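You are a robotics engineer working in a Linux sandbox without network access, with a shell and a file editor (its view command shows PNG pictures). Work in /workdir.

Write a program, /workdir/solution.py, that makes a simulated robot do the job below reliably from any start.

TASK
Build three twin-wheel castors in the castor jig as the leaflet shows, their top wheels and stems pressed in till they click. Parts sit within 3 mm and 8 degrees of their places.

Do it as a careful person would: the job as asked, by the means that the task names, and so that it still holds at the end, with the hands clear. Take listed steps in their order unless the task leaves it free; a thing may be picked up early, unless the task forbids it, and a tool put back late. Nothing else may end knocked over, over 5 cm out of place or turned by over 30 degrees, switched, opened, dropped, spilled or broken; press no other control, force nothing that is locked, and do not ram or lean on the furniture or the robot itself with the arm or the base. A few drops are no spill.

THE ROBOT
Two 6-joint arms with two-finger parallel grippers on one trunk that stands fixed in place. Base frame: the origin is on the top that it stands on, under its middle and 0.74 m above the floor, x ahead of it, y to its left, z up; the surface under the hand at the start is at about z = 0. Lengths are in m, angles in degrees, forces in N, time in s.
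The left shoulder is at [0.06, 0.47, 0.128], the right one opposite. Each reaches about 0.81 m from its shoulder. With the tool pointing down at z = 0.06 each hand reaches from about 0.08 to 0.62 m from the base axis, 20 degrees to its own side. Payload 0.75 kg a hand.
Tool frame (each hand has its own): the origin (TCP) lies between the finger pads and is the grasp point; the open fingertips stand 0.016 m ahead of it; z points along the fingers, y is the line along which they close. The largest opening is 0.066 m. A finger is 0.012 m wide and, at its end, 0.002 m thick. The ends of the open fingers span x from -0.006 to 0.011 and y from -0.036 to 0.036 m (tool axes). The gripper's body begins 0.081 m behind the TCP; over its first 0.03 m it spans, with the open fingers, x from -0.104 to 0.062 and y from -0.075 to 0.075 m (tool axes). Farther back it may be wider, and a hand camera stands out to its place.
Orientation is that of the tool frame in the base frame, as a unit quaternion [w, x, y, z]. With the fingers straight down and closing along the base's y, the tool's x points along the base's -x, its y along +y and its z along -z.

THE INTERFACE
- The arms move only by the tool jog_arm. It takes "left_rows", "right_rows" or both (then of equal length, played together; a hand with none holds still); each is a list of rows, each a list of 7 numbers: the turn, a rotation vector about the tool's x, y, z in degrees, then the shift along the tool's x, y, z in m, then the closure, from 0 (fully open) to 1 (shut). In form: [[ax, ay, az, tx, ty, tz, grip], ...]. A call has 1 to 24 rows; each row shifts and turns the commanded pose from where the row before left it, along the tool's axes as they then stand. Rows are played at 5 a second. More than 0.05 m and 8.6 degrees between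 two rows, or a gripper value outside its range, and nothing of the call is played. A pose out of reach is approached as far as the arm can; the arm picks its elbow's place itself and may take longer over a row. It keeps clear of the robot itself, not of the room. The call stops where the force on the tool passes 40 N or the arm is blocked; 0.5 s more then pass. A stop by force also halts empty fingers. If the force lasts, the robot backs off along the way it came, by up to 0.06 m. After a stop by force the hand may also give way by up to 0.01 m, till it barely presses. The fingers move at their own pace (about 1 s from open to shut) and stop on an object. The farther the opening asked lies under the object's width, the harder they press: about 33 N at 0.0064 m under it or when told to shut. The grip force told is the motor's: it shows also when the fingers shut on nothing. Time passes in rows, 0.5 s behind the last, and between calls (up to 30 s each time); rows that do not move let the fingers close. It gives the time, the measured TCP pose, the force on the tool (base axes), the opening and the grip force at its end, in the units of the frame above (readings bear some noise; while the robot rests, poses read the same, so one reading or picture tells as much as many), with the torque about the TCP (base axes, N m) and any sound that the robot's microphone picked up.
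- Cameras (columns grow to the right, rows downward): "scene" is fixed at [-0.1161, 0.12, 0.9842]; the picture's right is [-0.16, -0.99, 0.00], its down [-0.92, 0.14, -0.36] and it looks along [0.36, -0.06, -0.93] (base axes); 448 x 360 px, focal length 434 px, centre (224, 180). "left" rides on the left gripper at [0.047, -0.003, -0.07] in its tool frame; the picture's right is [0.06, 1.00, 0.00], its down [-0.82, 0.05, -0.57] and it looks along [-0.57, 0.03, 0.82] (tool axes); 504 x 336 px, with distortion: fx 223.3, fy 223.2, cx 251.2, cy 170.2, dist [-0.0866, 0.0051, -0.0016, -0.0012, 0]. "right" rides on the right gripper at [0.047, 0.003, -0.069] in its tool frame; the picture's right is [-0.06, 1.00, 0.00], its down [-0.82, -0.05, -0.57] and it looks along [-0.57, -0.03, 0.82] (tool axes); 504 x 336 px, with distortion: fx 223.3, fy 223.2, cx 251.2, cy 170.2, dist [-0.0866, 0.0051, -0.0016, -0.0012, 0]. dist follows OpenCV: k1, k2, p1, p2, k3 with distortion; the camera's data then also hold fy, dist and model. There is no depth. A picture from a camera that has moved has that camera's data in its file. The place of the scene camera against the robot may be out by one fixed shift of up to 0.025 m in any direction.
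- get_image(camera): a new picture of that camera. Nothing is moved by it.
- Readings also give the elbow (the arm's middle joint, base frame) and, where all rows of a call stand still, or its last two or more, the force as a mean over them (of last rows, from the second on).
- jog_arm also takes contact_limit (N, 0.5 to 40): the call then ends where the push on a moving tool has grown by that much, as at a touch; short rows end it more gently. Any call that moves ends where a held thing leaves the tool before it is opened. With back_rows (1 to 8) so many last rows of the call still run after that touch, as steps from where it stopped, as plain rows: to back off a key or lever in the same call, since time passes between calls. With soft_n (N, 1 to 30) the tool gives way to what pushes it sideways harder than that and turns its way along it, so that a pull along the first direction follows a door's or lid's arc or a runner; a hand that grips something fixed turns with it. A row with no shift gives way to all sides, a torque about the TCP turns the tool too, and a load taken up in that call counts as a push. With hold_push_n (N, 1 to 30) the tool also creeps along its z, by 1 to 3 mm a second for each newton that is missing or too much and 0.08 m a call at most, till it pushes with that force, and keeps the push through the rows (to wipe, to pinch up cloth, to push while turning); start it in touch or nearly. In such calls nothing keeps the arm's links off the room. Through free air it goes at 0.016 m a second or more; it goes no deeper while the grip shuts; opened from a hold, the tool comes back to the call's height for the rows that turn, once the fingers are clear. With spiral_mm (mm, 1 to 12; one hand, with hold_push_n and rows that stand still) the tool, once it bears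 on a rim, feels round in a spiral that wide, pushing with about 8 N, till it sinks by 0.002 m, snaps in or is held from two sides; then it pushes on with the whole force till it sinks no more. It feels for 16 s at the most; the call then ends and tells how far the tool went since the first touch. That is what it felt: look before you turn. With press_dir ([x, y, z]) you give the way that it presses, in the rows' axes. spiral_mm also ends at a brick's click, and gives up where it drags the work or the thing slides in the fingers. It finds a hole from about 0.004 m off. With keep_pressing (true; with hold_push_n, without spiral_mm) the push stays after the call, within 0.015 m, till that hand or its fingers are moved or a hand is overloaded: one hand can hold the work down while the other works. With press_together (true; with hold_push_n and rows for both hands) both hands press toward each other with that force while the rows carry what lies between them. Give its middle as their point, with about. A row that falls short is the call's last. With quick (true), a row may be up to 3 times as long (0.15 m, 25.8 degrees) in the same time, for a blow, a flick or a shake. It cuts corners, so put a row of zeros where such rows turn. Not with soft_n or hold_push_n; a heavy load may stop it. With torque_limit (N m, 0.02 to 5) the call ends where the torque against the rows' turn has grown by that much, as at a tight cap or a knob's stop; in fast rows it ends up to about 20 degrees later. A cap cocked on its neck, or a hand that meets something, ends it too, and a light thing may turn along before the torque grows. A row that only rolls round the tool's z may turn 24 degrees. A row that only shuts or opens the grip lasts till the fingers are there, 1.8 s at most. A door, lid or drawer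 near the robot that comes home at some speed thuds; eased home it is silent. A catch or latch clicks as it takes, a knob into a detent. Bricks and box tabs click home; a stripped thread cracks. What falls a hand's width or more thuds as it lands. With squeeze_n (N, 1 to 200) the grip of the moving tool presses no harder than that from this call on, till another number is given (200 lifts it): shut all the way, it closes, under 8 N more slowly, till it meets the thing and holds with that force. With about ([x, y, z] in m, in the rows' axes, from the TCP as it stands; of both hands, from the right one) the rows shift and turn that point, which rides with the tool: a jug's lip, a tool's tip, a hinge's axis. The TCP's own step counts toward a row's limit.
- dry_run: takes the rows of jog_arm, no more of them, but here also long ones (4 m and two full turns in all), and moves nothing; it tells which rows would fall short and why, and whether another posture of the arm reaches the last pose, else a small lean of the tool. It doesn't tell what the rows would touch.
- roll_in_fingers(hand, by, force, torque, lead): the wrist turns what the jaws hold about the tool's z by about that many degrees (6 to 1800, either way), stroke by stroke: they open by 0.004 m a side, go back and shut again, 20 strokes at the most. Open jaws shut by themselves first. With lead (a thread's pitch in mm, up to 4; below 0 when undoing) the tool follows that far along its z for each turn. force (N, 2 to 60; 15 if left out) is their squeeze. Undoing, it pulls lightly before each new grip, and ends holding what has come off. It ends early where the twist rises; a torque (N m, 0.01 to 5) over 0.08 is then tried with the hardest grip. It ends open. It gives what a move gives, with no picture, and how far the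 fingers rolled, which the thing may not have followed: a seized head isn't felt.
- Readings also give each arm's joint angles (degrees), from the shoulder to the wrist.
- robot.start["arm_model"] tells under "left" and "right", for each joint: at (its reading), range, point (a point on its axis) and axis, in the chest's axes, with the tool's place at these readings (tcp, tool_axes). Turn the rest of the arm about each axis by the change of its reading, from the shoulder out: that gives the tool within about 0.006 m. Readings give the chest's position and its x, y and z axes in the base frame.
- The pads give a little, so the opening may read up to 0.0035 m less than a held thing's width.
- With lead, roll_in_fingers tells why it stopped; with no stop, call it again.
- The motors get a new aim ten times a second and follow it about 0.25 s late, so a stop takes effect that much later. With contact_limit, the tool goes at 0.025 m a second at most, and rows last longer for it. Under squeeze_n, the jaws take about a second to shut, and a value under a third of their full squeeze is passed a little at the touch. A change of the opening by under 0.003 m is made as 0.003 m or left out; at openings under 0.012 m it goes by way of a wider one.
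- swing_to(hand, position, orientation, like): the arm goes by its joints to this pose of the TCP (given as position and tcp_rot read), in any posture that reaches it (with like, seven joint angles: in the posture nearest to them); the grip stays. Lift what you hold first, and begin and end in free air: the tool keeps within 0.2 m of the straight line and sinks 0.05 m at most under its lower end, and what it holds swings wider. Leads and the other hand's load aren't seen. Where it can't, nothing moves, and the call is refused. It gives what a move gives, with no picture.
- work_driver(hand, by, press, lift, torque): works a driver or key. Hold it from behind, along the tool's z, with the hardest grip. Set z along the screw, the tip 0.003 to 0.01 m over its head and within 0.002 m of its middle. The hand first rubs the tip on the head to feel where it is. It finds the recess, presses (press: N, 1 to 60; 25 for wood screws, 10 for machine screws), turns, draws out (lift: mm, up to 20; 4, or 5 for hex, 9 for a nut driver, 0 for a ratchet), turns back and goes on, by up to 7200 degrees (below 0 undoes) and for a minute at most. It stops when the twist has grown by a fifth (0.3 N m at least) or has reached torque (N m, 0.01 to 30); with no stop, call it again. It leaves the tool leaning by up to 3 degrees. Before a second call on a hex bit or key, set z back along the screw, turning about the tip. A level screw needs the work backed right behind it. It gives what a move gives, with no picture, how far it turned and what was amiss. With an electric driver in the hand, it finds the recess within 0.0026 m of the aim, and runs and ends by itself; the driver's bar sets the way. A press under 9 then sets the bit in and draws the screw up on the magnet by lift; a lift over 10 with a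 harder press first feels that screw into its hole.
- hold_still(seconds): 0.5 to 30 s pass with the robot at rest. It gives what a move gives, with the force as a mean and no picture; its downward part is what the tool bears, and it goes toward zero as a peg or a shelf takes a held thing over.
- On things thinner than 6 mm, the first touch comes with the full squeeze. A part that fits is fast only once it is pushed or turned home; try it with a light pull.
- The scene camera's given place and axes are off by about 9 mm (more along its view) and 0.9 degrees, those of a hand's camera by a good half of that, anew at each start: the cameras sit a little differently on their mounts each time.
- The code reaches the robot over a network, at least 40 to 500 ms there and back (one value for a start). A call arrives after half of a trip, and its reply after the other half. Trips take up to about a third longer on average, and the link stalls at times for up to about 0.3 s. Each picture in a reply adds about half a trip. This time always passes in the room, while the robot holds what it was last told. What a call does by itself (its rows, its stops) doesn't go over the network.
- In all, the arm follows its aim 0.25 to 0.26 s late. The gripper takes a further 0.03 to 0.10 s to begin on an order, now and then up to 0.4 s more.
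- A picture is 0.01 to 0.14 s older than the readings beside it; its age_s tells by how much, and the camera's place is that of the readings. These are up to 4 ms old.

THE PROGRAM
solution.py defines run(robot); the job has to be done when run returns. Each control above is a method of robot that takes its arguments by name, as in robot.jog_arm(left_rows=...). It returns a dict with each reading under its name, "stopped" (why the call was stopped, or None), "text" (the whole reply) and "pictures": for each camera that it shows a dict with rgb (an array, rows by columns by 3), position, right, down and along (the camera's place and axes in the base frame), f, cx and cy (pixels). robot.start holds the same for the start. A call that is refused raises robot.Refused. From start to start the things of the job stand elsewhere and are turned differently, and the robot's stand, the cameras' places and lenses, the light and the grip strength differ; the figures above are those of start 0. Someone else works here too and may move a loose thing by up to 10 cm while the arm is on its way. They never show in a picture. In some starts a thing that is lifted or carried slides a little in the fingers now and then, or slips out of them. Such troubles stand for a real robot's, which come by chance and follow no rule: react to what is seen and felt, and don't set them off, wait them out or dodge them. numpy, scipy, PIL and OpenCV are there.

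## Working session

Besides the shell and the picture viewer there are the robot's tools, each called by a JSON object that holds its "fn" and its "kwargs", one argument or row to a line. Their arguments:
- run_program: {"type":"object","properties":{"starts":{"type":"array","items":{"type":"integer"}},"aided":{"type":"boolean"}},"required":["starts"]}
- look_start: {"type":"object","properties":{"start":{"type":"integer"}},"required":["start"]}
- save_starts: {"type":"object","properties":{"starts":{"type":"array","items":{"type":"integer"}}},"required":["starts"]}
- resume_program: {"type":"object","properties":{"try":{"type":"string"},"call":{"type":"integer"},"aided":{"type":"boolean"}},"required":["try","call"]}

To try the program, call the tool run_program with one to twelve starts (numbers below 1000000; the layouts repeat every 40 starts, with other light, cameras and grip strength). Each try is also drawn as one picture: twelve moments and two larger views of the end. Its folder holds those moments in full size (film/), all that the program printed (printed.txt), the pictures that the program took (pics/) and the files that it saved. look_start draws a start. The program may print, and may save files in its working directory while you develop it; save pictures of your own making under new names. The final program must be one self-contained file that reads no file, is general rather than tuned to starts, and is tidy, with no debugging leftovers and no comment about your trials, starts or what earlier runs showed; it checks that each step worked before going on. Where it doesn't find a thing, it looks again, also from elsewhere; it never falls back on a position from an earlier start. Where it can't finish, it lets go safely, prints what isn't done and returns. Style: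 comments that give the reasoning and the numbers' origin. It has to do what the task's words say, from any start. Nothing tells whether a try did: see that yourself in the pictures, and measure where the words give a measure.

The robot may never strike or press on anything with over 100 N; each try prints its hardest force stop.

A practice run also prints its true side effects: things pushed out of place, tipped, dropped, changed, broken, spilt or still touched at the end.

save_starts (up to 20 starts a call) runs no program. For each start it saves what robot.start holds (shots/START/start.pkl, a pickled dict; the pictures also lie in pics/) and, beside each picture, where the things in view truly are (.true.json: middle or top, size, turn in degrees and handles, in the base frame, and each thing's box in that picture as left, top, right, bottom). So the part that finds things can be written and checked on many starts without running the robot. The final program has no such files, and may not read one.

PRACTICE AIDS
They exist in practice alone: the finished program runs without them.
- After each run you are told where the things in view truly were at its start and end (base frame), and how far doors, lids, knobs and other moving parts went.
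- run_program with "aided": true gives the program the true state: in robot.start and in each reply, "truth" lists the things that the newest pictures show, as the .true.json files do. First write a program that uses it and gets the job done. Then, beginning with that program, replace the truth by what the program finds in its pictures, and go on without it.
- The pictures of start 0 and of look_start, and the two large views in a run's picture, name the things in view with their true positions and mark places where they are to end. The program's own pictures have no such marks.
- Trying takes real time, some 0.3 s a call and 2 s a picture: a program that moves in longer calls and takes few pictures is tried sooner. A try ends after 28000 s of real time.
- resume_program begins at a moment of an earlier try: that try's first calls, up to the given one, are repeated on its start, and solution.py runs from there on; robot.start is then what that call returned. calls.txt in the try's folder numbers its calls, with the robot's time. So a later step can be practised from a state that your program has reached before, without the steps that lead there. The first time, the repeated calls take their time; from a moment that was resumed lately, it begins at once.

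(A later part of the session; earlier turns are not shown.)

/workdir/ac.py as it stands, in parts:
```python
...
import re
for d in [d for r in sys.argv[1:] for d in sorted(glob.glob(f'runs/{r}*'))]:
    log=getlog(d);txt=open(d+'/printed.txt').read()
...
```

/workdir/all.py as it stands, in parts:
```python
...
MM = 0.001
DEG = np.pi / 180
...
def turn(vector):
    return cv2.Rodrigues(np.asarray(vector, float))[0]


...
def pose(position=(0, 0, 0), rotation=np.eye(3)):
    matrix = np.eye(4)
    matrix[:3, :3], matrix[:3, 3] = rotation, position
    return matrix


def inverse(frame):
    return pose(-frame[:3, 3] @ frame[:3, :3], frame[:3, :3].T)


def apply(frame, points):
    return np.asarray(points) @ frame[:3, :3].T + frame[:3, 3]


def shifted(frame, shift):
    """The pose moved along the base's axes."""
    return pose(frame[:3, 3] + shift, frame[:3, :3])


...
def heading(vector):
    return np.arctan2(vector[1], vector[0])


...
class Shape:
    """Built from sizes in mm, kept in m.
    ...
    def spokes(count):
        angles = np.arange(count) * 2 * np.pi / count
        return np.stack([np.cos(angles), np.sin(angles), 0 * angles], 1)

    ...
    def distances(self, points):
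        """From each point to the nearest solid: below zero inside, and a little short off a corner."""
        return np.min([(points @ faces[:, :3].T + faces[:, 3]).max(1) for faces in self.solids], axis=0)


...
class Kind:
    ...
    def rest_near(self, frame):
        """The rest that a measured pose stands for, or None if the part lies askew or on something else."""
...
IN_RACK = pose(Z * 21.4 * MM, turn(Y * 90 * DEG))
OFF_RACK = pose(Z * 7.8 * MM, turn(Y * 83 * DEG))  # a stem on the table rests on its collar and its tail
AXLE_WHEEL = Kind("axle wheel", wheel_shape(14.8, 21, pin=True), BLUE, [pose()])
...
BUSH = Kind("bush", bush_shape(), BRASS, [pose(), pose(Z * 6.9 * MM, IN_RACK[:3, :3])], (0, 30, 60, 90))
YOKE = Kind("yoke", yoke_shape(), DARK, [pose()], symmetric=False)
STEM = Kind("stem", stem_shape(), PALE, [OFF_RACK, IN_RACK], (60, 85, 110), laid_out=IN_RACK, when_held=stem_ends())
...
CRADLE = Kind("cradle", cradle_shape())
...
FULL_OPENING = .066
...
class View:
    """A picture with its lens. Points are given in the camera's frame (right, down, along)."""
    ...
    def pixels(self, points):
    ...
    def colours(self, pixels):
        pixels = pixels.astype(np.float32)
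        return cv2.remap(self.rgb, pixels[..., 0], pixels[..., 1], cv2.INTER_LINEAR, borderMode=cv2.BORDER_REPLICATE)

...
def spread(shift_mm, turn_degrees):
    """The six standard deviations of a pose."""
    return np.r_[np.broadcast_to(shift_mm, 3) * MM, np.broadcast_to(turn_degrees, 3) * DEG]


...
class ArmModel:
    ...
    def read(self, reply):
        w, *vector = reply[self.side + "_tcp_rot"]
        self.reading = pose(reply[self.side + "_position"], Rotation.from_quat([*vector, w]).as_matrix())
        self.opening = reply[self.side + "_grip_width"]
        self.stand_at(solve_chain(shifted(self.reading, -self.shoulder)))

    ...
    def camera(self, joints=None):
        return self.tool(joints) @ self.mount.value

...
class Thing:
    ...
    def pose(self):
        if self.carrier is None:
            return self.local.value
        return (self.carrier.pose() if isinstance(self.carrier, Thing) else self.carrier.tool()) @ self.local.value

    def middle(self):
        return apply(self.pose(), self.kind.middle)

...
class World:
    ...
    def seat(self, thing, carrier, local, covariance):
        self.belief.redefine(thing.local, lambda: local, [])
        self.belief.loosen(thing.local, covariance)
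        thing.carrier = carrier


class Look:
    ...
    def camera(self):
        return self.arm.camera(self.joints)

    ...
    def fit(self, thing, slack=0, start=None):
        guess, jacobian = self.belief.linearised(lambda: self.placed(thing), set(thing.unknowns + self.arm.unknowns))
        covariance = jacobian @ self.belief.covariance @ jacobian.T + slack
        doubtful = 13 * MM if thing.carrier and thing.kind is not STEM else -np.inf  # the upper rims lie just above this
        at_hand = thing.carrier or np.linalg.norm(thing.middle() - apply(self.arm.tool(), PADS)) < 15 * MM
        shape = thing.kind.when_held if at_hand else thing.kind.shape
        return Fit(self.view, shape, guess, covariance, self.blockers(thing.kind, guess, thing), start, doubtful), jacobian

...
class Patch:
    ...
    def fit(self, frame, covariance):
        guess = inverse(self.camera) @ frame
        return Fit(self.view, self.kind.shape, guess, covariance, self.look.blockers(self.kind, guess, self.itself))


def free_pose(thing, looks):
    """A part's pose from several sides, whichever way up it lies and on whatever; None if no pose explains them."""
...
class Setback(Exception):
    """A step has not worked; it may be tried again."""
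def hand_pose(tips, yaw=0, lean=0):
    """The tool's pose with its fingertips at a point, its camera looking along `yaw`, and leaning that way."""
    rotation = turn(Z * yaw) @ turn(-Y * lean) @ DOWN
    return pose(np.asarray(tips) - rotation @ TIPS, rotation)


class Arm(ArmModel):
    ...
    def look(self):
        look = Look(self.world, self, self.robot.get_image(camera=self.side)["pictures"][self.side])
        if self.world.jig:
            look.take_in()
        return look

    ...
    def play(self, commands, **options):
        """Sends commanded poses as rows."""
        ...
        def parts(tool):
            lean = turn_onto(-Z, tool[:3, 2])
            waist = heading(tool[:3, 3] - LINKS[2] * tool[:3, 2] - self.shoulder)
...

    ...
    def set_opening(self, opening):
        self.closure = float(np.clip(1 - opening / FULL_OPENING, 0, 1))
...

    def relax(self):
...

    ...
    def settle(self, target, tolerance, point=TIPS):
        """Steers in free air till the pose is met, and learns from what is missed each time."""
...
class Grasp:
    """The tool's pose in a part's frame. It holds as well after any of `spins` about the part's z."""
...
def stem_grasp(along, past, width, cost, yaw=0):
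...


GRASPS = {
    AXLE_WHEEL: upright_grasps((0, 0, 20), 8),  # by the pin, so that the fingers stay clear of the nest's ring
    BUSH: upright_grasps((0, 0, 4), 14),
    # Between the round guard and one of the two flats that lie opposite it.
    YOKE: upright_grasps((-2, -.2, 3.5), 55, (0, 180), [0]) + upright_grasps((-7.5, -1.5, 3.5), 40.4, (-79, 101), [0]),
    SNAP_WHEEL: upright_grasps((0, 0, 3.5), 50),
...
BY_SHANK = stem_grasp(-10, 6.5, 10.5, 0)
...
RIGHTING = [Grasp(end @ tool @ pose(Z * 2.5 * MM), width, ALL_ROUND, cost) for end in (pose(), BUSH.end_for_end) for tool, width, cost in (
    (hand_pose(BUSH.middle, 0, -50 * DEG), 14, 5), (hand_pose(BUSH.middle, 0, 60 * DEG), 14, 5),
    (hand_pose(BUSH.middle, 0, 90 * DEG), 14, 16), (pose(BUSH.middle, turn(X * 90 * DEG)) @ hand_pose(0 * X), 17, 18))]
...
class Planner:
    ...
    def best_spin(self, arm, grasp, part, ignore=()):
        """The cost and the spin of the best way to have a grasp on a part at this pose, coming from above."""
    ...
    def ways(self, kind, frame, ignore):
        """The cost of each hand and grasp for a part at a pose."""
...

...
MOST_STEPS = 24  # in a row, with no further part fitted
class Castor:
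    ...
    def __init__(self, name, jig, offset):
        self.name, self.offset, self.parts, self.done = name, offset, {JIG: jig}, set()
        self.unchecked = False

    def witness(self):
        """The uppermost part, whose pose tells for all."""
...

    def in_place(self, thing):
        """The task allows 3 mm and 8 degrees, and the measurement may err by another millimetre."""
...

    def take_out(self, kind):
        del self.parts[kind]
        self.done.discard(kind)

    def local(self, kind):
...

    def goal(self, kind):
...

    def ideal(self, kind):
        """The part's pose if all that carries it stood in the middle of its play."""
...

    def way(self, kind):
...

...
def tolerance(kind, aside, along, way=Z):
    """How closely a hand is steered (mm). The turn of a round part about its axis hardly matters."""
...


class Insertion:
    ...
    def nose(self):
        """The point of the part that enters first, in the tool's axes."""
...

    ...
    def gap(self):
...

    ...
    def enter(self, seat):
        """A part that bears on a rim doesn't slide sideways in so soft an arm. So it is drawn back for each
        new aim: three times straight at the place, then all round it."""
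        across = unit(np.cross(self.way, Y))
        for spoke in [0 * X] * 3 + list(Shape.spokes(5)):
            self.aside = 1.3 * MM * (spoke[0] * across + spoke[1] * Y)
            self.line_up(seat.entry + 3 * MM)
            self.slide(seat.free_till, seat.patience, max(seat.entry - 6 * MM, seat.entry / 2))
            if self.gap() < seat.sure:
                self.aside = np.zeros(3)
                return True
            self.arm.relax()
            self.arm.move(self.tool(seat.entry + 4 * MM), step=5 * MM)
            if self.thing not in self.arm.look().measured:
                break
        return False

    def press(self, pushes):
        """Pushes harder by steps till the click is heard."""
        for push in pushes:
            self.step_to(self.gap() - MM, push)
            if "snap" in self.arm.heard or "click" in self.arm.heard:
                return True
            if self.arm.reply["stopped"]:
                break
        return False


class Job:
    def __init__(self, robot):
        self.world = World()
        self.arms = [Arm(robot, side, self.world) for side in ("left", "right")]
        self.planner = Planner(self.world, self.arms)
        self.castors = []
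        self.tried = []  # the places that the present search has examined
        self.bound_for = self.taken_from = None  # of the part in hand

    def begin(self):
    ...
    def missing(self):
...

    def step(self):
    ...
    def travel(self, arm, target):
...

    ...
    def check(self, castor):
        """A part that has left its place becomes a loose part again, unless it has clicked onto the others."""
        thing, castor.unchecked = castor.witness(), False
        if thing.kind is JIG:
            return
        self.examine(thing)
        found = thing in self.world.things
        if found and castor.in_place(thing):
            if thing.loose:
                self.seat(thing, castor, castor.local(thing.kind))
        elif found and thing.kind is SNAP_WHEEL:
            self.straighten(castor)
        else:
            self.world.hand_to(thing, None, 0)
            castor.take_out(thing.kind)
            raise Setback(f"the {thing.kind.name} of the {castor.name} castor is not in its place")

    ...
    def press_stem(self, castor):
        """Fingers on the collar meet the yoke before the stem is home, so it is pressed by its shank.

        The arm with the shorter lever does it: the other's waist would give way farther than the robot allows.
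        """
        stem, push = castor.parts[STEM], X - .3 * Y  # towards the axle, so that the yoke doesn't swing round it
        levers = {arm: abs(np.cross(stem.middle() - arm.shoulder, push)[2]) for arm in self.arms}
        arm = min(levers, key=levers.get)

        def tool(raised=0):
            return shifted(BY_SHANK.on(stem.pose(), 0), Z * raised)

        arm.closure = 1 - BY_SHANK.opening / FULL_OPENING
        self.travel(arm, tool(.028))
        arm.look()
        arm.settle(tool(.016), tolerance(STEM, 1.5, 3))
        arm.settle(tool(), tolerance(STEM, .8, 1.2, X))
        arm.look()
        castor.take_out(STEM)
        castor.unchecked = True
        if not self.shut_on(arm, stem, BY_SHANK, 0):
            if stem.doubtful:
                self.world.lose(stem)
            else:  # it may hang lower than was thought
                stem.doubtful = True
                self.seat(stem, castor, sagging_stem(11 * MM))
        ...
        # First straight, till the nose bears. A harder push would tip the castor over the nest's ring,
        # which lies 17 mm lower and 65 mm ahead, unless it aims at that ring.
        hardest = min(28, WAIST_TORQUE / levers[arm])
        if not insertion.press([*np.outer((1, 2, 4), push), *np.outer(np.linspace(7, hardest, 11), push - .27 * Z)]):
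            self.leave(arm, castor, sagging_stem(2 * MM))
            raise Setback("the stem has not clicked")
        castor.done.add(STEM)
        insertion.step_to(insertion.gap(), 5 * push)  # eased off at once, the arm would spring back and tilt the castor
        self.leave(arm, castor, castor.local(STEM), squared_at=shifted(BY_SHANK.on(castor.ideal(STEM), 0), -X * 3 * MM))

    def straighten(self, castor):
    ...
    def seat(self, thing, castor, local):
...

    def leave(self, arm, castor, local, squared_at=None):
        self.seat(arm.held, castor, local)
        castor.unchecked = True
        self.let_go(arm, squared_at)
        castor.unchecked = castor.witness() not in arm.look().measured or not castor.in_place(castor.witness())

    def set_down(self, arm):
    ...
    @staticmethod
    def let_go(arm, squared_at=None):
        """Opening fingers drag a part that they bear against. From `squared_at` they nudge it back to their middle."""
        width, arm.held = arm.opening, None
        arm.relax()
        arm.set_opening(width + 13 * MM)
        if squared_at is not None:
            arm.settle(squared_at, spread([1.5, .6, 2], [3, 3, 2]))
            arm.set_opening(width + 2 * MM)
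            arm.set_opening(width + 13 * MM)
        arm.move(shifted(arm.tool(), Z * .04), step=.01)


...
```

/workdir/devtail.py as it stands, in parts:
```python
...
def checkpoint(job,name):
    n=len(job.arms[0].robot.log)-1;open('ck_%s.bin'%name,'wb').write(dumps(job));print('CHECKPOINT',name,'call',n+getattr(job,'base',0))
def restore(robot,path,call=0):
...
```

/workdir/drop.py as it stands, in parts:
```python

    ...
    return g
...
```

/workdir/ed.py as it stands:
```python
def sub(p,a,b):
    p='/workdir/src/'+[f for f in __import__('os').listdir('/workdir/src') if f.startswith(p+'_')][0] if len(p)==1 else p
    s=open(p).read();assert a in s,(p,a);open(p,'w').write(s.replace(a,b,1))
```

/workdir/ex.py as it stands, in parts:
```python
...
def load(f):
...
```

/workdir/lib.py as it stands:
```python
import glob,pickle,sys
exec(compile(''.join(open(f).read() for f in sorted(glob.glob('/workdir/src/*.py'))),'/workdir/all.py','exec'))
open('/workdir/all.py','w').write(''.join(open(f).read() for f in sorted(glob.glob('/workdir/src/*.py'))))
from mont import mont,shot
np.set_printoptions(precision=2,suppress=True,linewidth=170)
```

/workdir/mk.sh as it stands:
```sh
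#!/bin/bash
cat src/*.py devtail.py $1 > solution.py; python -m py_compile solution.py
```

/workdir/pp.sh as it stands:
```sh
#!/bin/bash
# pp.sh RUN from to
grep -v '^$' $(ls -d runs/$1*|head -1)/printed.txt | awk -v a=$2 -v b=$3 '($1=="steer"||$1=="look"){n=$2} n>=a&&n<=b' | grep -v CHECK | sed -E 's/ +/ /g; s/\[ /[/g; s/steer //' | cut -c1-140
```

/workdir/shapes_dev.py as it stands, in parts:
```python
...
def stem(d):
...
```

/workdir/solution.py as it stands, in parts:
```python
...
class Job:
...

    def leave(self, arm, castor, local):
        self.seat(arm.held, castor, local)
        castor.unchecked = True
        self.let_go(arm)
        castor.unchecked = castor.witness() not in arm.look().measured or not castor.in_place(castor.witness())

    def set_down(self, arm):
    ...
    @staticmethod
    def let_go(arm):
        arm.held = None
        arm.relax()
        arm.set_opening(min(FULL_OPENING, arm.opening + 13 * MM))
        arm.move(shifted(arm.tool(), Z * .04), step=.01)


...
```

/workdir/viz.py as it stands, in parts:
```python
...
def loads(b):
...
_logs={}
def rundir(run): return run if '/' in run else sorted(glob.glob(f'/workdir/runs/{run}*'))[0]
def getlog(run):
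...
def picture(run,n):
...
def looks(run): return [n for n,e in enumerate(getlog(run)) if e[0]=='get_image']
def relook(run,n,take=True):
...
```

View /workdir/v/a.png

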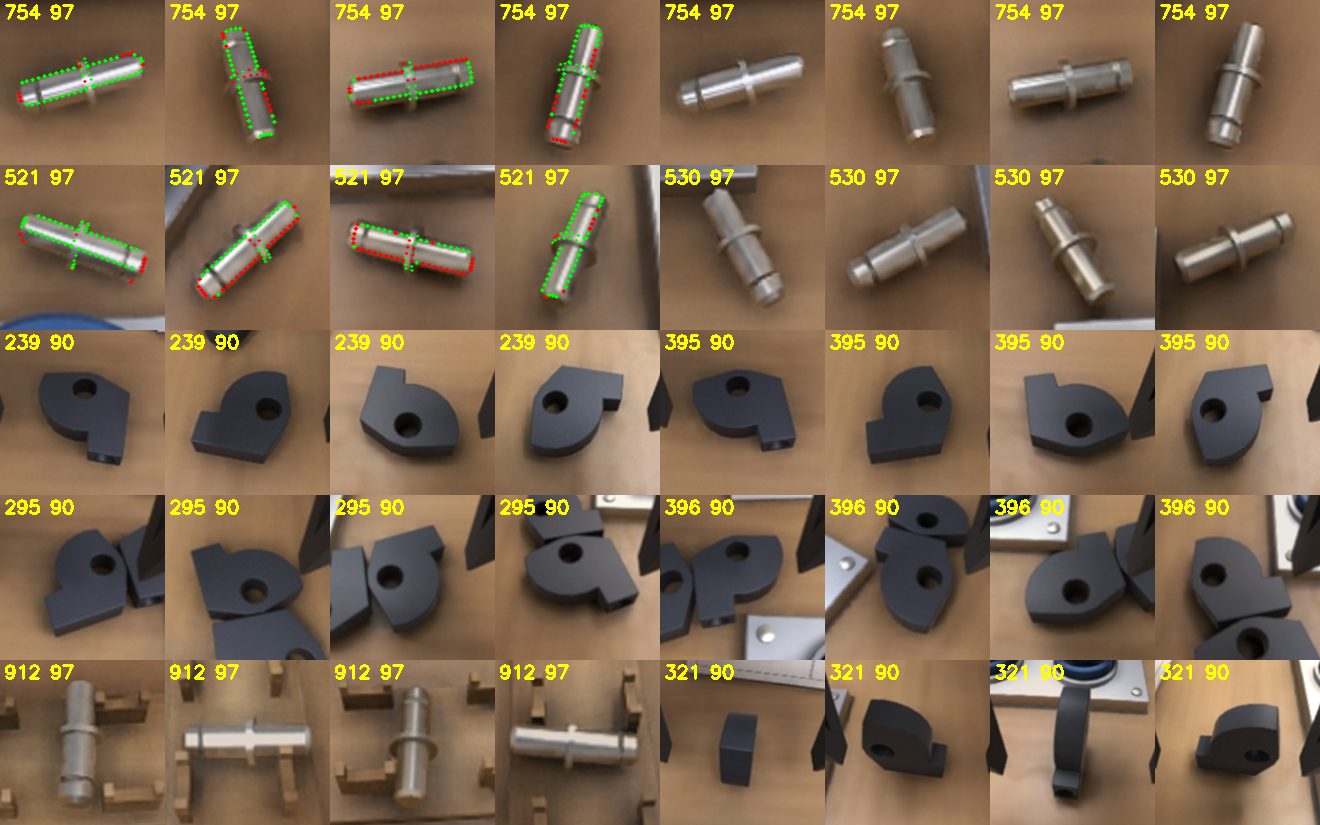

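```bash
cd /workdir && cat > gr0.py <<'E'
from ex import *
from viz import _logs
def one(d):
    log=getlog(d);R=[]
    for f in sorted(glob.glob(d+'/ex_*.bin')):
        if loads(open(f,'rb').read())[0].kind is not STEM or len(R)>14: continue
        thing,L,t=load(f);lib.INFO=[];fr=free_pose(thing,L)
        if fr is None or not t or np.linalg.norm(t['centre']-fr[:3,3])>.008: continue
        c=np.cos(heading(fr[:3,2])-(t['yaw']+90)*DEG);fr=STEM.rest_near(fr) if STEM.rest_near(fr) is not None else fr
        R+=[('ex',d[5:],L[0].n,picture(d,l.n),inverse(l.camera())@fr,c) for l in L]
    if '028' in d:
        for n in looks(d)[8::3]:
            lk=relook(d,n)
            for t in lk.measured:
                if t.kind is STEM and t.loose and t.pose()[2,3]>.018: R.append(('rack',d[5:],n,picture(d,n),lk.fit(t)[0].placed,t.pose()[0,2]))
    _logs.clear();return R
R=sum(Pool(2).map(one,sorted(glob.glob('runs/02[5-8]*')+glob.glob('runs/033*')),1),[])
pickle.dump(R,open('gr.pkl','wb'));print(len(R),sum(r[0]=='ex' for r in R))
E
time python gr0.py
cat > gr1.py <<'E'
from viz import *
R=pickle.load(open('gr.pkl','rb'))
def groove(view,placed):
    facing=heading(inverse(placed)[:3,3])+np.arange(-50,51,20)*DEG
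    ring=5*np.stack([np.cos(facing),np.sin(facing),0*facing],1)
    out=[]
    for end in(-1,1):
        pts=(ring[:,None]+end*np.arange(10,19.1,.5)[:,None]*Z)*MM
        light=np.log(view.colours(view.pixels(apply(placed,pts))).mean((0,2)))
        out.append((np.minimum(light[:-8],light[8:])-light[4:-4]).max())
    return out[0]-out[1]
G={};K=[]
for k,d,n,p,P,c in R:
    g=groove(View(p),P)*np.sign(c)
    if k=='ex': G.setdefault((d[-2:],n,int(np.sign(c))),[]).append(round(g*100))
    else: K.append((P[2,3],g))
print(' '.join('%s:%d/%d%s'%(*k,v) for k,v in G.items()).replace(', ',' '));K=np.array(K)
for a,b in((0,.11),(.11,.16),(.16,.25),(.25,1)):
    m=(K[:,0]>a)&(K[:,0]<=b);print(a,m.sum(),np.percentile(K[m,1],[0,5,25,50,75]))
E
python gr1.py
```

```text
429 152
25:716/1[29 71 27 37] 25:890/1[38 18 9 53] 25:1078/1[50 35 9 27] 25:1087/1[41 9 28 52] 27:621/1[5 4 42 44] 27:644/-1[-37 -38 -40 -17] 27:690/1[40 40 28 33] 27:760/1[6 14 26 32] 30:415/1[34 52 35 25] 31:386/1[52 36 29 31] 31:427/1[20 44 31 34] 31:465/1[27 27 16 37] 31:501/1[48 50 31 32] 32:465/1[22 19 15 27] 32:507/1[15 22 10 23] 32:557/1[48 26 17 48] 32:642/1[47 24 22 43] 33:358/1[30 33 22 28] 33:395/1[45 44 23 25] 33:495/1[19 49 15 32] 33:534/1[28 24 37 35] 35:393/1[41 16 6 24] 35:552/1[40 27 22 42] 36:449/1[48 32 14 45] 38:373/1[50 63 43 48] 38:414/1[32 67 33 41] 38:506/1[47 57 45 46] 38:546/1[37 53 31 35] 41:730/-1[-42 -54 -46 -45] 41:755/-1[-48 -2 0 -52] 43:498/1[43 58 23 26] 43:521/1[31 67 38 19] 43:531/-1[-48 -53 -18 -36] 43:634/1[49 61 13 15] 46:745/1[42 11 19 32] 46:767/-1[-60 -54 -14 -88] 46:912/1[34 42 5 39] 46:923/1[46 32 1 55]
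0 33 [-0.03  0.    0.09  0.15  0.24]
0.11 39 [-0.01  0.02  0.23  0.3   0.41]
0.16 5 [0.05 0.06 0.11 0.12 0.15]
0.25 200 [-0.03 -0.01  0.01  0.03  0.07]
real	3m6.427s
user	5m55.408s
sys	0m3.774s
```

```bash
cd /workdir && python - <<'E'
from ed import sub
sub('j','''        self.leave(arm, castor, castor.local(STEM), squared_at=shifted(BY_SHANK.on(castor.ideal(STEM), 0), -X * 3 * MM))
''','''        arm.relax()
        arm.settle(shifted(insertion.tool(insertion.gap()), Z * .5 * MM), spread([2.5, .9, 1.5], [4, 3, 2]), insertion.nose())
        self.leave(arm, castor, castor.local(STEM))

    def straddle(self, arm, stem_pose):
        """Brings the open fingers to both sides of the shank of a stem in the jig, whose pose a function gives."""
        def tool(raised=0):
            return shifted(BY_SHANK.on(stem_pose(), 0), Z * raised)

        arm.closure = 1 - BY_SHANK.opening / FULL_OPENING
        self.travel(arm, tool(.028))
        arm.look()
        arm.settle(tool(.016), tolerance(STEM, 1.5, 3))
        arm.settle(tool(), tolerance(STEM, .8, 1.2, X))

    def square_up(self, castor):
        """Opening fingers may drag a castor round in its play. Fingers that all but shut on its stem turn it back."""
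        castor.squarings += 1
        arm = min(self.arms, key=lambda arm: np.linalg.norm(castor.parts[STEM].middle() - arm.shoulder))
        self.straddle(arm, lambda: shifted(castor.ideal(STEM), -X * 3 * MM))
        arm.set_opening(BY_SHANK.width + .5 * MM)
        self.let_go(arm)
        for kind in (AXLE_WHEEL, YOKE, STEM):
            self.seat(castor.parts[kind], castor, castor.local(kind))
        castor.unchecked = True
''')
sub('j','''        arm = min(levers, key=levers.get)

        def tool(raised=0):
            return shifted(BY_SHANK.on(stem.pose(), 0), Z * raised)

        arm.closure = 1 - BY_SHANK.opening / FULL_OPENING
        self.travel(arm, tool(.028))
        arm.look()
        arm.settle(tool(.016), tolerance(STEM, 1.5, 3))
        arm.settle(tool(), tolerance(STEM, .8, 1.2, X))
''','''        arm = min(levers, key=levers.get)
        self.straddle(arm, stem.pose)
''')
sub('j','''    def leave(self, arm, castor, local, squared_at=None):
        self.seat(arm.held, castor, local)
        castor.unchecked = True
        self.let_go(arm, squared_at)
        castor.unchecked = castor.witness() not in arm.look().measured or not castor.in_place(castor.witness())
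''','''    def leave(self, arm, castor, local):
        self.seat(arm.held, castor, local)
        castor.unchecked = True
        self.let_go(arm)
        castor.unchecked = castor.witness() not in arm.look().measured or not castor.in_place(castor.witness()) or castor.skewed()
''')
sub('j','''    def let_go(arm, squared_at=None):
        """Opening fingers drag a part that they bear against. From `squared_at` they nudge it back to their middle."""
        width, arm.held = arm.opening, None
        arm.relax()
        arm.set_opening(width + 13 * MM)
        if squared_at is not None:
            arm.settle(squared_at, spread([1.5, .6, 2], [3, 3, 2]))
            arm.set_opening(width + 2 * MM)
            arm.set_opening(width + 13 * MM)
''','''    def let_go(arm):
        arm.held = None
        arm.relax()
        arm.set_opening(arm.opening + 13 * MM)
''')
sub('j','''                self.seat(thing, castor, castor.local(thing.kind))
        elif found''','''                self.seat(thing, castor, castor.local(thing.kind))
            if castor.skewed():
                self.square_up(castor)
        elif found''')
sub('j','''        self.unchecked = False

''','''        self.unchecked, self.squarings = False, 0

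''')
sub('j','''    def take_out(self''','''    def skewed(self):
        """Whether the stem has used up half of the 3 mm sideways. What three tries haven't mended is left."""
        return STEM in self.done and self.squarings < 3 and abs(self.goal(STEM) - self.ideal(STEM))[1, 3] > 1.5 * MM

    def take_out(self''')
E
cat > cv.py <<'E'
from viz import *
from multiprocessing import Pool
def one(a):
    d,seed=a;rng=np.random.default_rng(seed);job=loads(open(rundir(d)+'/ck_end.bin','rb').read());w=job.world;J=w.jig.pose();out=[]
    cr=[t for t in w.things if t.kind is CRADLE]
    for c in job.castors[1:]: w.things.remove(c.parts[STEM])
    while len(out)<60:
        p=apply(J,[rng.normal(-.07,.04),rng.uniform(-.32,.12),0]);fr=pose(p,turn(Z*rng.normal(0,.8)))@OFF_RACK
        on=any(abs(apply(inverse(c.pose()),p))[0]<.02 and abs(apply(inverse(c.pose()),p))[1]<.035 for c in cr)
        if on: fr=shifted(fr,Z*5.2*MM)
        pts=apply(fr,np.vstack([Shape.spokes(8)*5+Z*z for z in range(-20,21,3)])*MM)
        if min(t.kind.shape.distances(apply(inverse(t.pose()),pts)).min() for t in w.things)<0: continue
        ws=job.planner.ways(STEM,fr,[]);k=min(ws,key=ws.get);out.append((on,np.isfinite(ws[k]),*(p-J[:3,3])[:2]/MM,heading(fr[:3,2])/DEG))
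    return out
R=np.array(sum(Pool(2).map(one,[('028_start44',1),('028_start48',2),('028_start71',3),('028_start73',4)]),[]))
for on in(0,1): print(on,(R[:,0]==on).sum(),R[R[:,0]==on,1].mean())
print(R[R[:,1]==0][:30,[0,2,3,4]].round().astype(int).tolist())
E
time python cv.py
```

```text
0 224 0.9107142857142857
1 16 0.4375
[[0, -61, 34, -76], [1, -62, -227, -55], [0, -45, -158, -46], [1, -60, -284, 31], [0, -69, -171, 1], [0, -143, -304, 47], [0, -127, 74, 56], [0, -67, 108, 109], [0, -149, -288, 40], [0, -89, 90, -105], [1, -64, -224, -59], [0, -147, 82, 35], [1, -74, -274, 34], [0, -171, -232, 23], [0, -46, -169, -9], [0, -64, -83, 75], [1, -77, -248, -38], [1, -65, -232, -54], [0, -60, 77, 72], [1, -80, -235, 39], [0, -70, 84, -46], [1, -62, -282, 28], [0, -99, -248, -84], [0, -79, 101, 129], [0, -62, 114, 78], [0, -63, -96, -69], [0, -62, -26, 74], [0, -163, -292, -10], [1, -67, -288, -10]]
real	0m21.011s
user	0m40.215s
sys	0m0.079s
```

```bash
cd /workdir && ./pp.sh 033_start41 348 374; python ts.py 033_start41 350 374 yoke | awk 'NR%3==0'; python ts.py 033_start41 358 362 bush; python viz.py 033_start41 $(grep -h "^  look" runs/033_start41/printed.txt | awk '$2>348{print $2}' | head -3)
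```

```text
 look 349 left ji le yo* held [0.2 -0.1 0. 0.3 0.7 0.1] 54.2
 look 352 left ji ax* ax* yo* to yo* held [-0. 0. 0.1 0.1 -0.1 0.1] 54.2
 353 [0.1 -0.1 1.4 0.5 -0.4 -0.5] 134 push 0 [-3.7, 12.0, 0.1] z 57.3 x 250.9 
 354 [0.5 1.2 -2. 0.2 0.4 -0.2] 0234 push 0 [-1.0, 1.0, 2.7] z 44.4 x 251.3 
 355 [-0.2 2.1 -2.3 0.3 0.6 -0. ] 134 push 0 [2.7, -7.6, -3.4] z 44.1 x 250.6 
 356 [-0.6 -0.2 -2.1 -0.6 0.6 -0.2] 134 push 0 [4.1, -16.5, -1.4] z 44.3 x 250.2 
 357 [-0.9 1.2 -1.1 -0.2 0.7 -0.2] 134 push 0 [-1.0, 2.5, -5.4] z 45.3 x 249.9 
 358 [0.9 0.6 -0.4 -0.4 0.2 -0.3] 34 push 0 [1.1, -4.8, -3.3] z 46.0 x 251.7 
 359 [-0.3 0.4 -0.3 -0.7 0.5 -0.2] 34 push 0 [-0.2, -1.4, -4.3] z 46.1 x 250.5 
 360 [0.4 -3.3 3.4 -1.3 0.3 -0.4] 134 push 0 [-1.7, 3.4, 3.9] z 44.0 x 251.2 
miss17
 look 363 left ji ax* ax* yo* to yo* held [-0. -0. 0. 0.1 -0. 0. ] 54.2
 364 [-1.4 0.8 -0.7 0.5 -0.2 -0.1] 134 push 0 [-0.9, 1.8, 2.2] z 45.7 x 249.7 
 365 [-0.2 0.3 -2. 0.5 -0.4 -0.1] 34 push 0 [-2.7, 7.8, 0.4] z 44.4 x 250.9 
 366 [0.2 -0.2 -1.5 0.4 -0.5 -0.2] 134 push 0 [0.5, -5.8, -3.6] z 44.9 x 251.3 
 367 [0.2 -0.7 4.3 -0.4 -0.6 -0.5] 234 push 0 [3.3, -12.0, -1.6] z 43.7 x 251.3 
 368 [0.6 -0.4 5.3 -0.4 -0.8 -0.5] 134 push 0 [-0.1, -0.6, 7.2] z 43.5 x 251.6 
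 369 [0.6 -0.5 5.6 -0.3 0.1 0. ] 012345 push 2 [-3.2, 14.0, 4.2] z 43.6 x 251.7 
 370 [0.5 -0.7 5.3 -0.3 -0.2 -0.1] 012345 push 3 [1.3, -4.8, 13.5] z 43.4 x 251.6 
 371 [0.3 -0.7 5.4 -0.5 -0.2 -0.1] 012345 push 5 [1.8, -7.6, 14.3] z 43.3 x 251.4 
miss16
 look 374 left ji ax* ax* yo* to yo* held [-0. -0. 0. 0.1 -0. 0. ] 54.2
353 2 w54.2 [244. -35.  65.] -91.0 90 in tool [-3. -5. 12.]  
356 2 w54.2 [243. -35.  53.] -90.0 89 in tool [-3. -5. 11.]  
359 2 w54.2 [244. -35.  54.] -90.0 89 in tool [-3. -5. 12.]  
362 4 w54.2 [243. -36.  56.] -90.0 90 in tool [-3. -5. 12.]  
366 2 w54.2 [245. -35.  53.] -90.0 90 in tool [-3. -5. 12.]  
369 2 w54.2 [245. -36.  52.] -90.0 89 in tool [-3. -5. 12.]  
372 2 w54.2 [245. -36.  52.] -90.0 90 in tool [-3. -4. 12.]  
358 2 w54.2 [255. -35.  35.] -54.0 0 in tool [ 3. -5. 32.]  
359 2 w54.2 [255. -35.  35.] -54.0 0 in tool [ 4. -5. 33.]  
360 2 w54.2 [255. -35.  35.] -54.0 0 in tool [ 4. -9. 30.]  
361 2 w54.2 [255. -35.  35.] -54.0 0 in tool [ 4. -9. 31.]  
```

View /workdir/v/a.png

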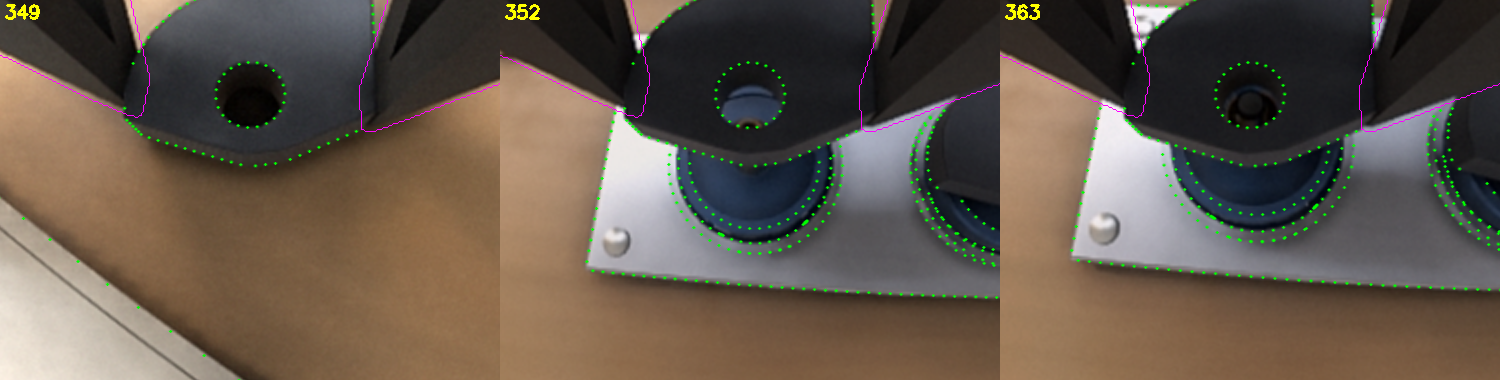

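```bash
cd /workdir && cat > bi.py <<'E'
from viz import *
from viz import _logs
import re
from collections import defaultdict
B=defaultdict(list)
for d in [d for r in sys.argv[1:] for d in sorted(glob.glob(f'runs/{r}*'))]:
    if d.endswith('028_start60'): continue
    log=getlog(d);txt=open(d+'/printed.txt').read()
    for blk in txt.split('== plan ')[1:]:
        m=re.match(r'(\w+).*\] (\w+) (\w+) (\S+)',blk);k,side,g=m[1],m[3],m[4]
        if k not in('yoke','bush','top') or 'T@' in blk.split('miss')[0] or 'DROP' in blk or g=='?': continue
        parts=blk.split('CHECKPOINT')
        if len(parts)<2: continue
        E=[]
        for s in re.finditer(r'steer (\d+) \[(.*?)\].*z (\S+)',parts[1].split('miss')[0]):
            if float(s[3])<dict(yoke=44.5,bush=54.5,top=54.5)[k]: continue
            r=log[int(s[1])][2];p=np.array(r[side+'_position']);T=r['truth'];e=np.array(s[2].split(),float)
            try: t,a=[min([t for t in T if key in t['name']],key=lambda t:np.linalg.norm(t['centre']-p)) for key in(k.replace('top','snap'),'axle')]
            except ValueError: continue
            c=np.array(t['centre'])/MM+(turn(Z*(t['yaw']+90)*DEG)@[12.45,.2,0] if k=='yoke' else 0)
            E.append((c-np.array(a['centre'])/MM)[:2]-e[:2])
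        if E and abs(np.mean(E,0)).max()<5: B[k,side[0],int(g)//7].append([*np.mean(E,0),parts[1].count('miss')])
    _logs.clear()
for k in sorted(B): b=np.array(B[k]);print(k,len(b),b.mean(0),b.std(0)[:2],np.bincount(b[:,2].astype(int)))
E
python bi.py 027 028 033
```

```text
('bush', 'l', 0) 55 [-0.33  0.39  0.  ] [0.53 0.73] [55]
('bush', 'r', 0) 28 [-0.02 -0.15  0.  ] [0.55 0.54] [28]
('top', 'l', 0) 11 [0.12 0.2  0.  ] [0.54 0.51] [11]
('top', 'r', 0) 64 [ 0.12 -0.12  0.09] [0.44 0.53] [59  4  1]
('yoke', 'l', 0) 45 [-0.45 -0.16  0.27] [0.52 0.58] [37  5  2  1]
('yoke', 'l', 1) 1 [1.5  1.12 8.  ] [0. 0.] [0 0 0 0 0 0 0 0 1]
('yoke', 'l', 2) 9 [-0.6   0.54  0.11] [0.44 1.13] [8 1]
('yoke', 'l', 3) 1 [-0.83 -0.55  0.  ] [0. 0.] [1]
('yoke', 'r', 0) 27 [-0.3   0.17  0.07] [0.38 0.34] [25  2]
('yoke', 'r', 3) 1 [-0.51  0.36  0.  ] [0. 0.] [1]
```

```bash
cd /workdir && python - <<'E'
from ed import sub
sub('i','''    """The tool's pose in a part's frame. It holds as well after any of `spins` about the part's z."""

    def __init__(self, tool, width, spins, cost):
        self.tool, self.width, self.spins, self.cost = tool, width * MM, spins, cost
        self.opening = min(FULL_OPENING, self.width + 12 * MM)
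''','''    """The tool's pose in a part's frame. It holds as well after any of `spins` about the part's z.

    The fingers come with an opening that is `spare` mm over the part's width.
    """

    def __init__(self, tool, width, spins, cost, spare=12):
        self.tool, self.width, self.spins, self.cost = tool, width * MM, spins, cost
        self.opening = min(FULL_OPENING, self.width + spare * MM)
''')
sub('i','''def stem_grasp(along, past, width, cost, yaw=0):
    tool = inverse(pose(rotation=IN_RACK[:3, :3])) @ hand_pose(np.array([along, 0, -past]) * MM, yaw)
    return Grasp(tool, width, np.arange(-28, 29, 4) * DEG, cost)
''','''def stem_grasp(along, past, width, cost, yaw=0, lean=0, spare=12):
    tool = inverse(pose(rotation=IN_RACK[:3, :3])) @ hand_pose(np.array([along, 0, -past]) * MM, yaw * DEG, lean * DEG)
    return Grasp(tool, width, np.arange(-28, 29, 4) * DEG, cost, spare)
''')
sub('i','''cost + yaw / 2, yaw) for yaw in (0, np.pi)''','''cost + yaw / 115, yaw) for yaw in (0, 180)''')
sub('i','''# A bush that has toppled''','''# These only get a fallen stem out of a tight place: by its tail, its collar, its nose, or by both ends.
RESCUES = [stem_grasp(along, 2.5, width, 20 + abs(lean) / 10, yaw + half_turn, lean, spare=7)
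           for along, width, yaw in ((-15, 10.5, 0), (-9, 10.5, 0), (-2, 16, 0), (5, 16, 0), (12, 9.5, 0), (0, 41.2, 90))
           for half_turn in (0, 180) for lean in (0, 22, -22)]
# A bush that has toppled''')
sub('i','''        grasps = RIGHTING if kind is BUSH and frame[2, 2] < .7 else GRASPS[kind]
        return {(arm, grasp): grasp.cost / 2 + self.best_spin(arm, grasp, frame, ignore)[0] for arm in self.arms for grasp in grasps}
''','''        def costs(grasps):
            return {way: way[1].cost / 2 + self.best_spin(*way, frame, ignore)[0] for way in itertools.product(self.arms, grasps)}

        usual = costs(RIGHTING if kind is BUSH and frame[2, 2] < .7 else GRASPS[kind])
        return costs(RESCUES) if kind is STEM and np.isinf(min(usual.values())) else usual
''')
sub('j','''            ready = holder.held.kind is kind and not holder.held.askew
''','''            ready = holder.held.kind is kind and not holder.held.askew and holder.held.grasp not in RESCUES
''')
sub('j','''        fewest, steps = np.inf, 0
        while self.missing() or any(castor.unchecked for castor in self.castors):
            steps = 1 if len(self.missing()) < fewest else steps + 1
            fewest = min(fewest, len(self.missing()))
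            if steps > MOST_STEPS:
                raise Setback("the work does not get on")
            try:
                self.step()
            except Setback as setback:
                print(f"Setback: {setback}.")
''','''        fewest = np.inf
        while self.missing() or any(castor.unchecked for castor in self.castors):
            if len(self.missing()) < fewest:
                fewest, steps, setbacks = len(self.missing()), 0, []
            if steps >= MOST_STEPS or any(setbacks.count(setback) >= MOST_REPEATS for setback in setbacks):
                raise Setback("the work does not get on")
            steps += 1
            try:
                self.step()
            except Setback as setback:
                print(f"Setback: {setback}.")
                setbacks.append(str(setback))
''')
sub('j','MOST_STEPS = 24  # in a row, with no further part fitted','MOST_STEPS, MOST_REPEATS = 28, 4  # steps, and setbacks of one sort, with no further part fitted')
E
time python cv.py
```

```text
0 224 0.9955357142857143
1 16 0.9375
[[0, -61, 34, -76], [1, -64, -224, -59]]
real	0m44.442s
user	1m16.129s
sys	0m0.080s
```

```bash
cd /workdir && sed -i 's/^DROPS=.*/DROPS={AXLE_WHEEL:(0,1),BUSH:(0,2),YOKE:(0,1),SNAP_WHEEL:(0,1),STEM:(.8,3)}/' drop.py; ./mk.sh "f1.py drop.py"
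```

```text
(no output)
```

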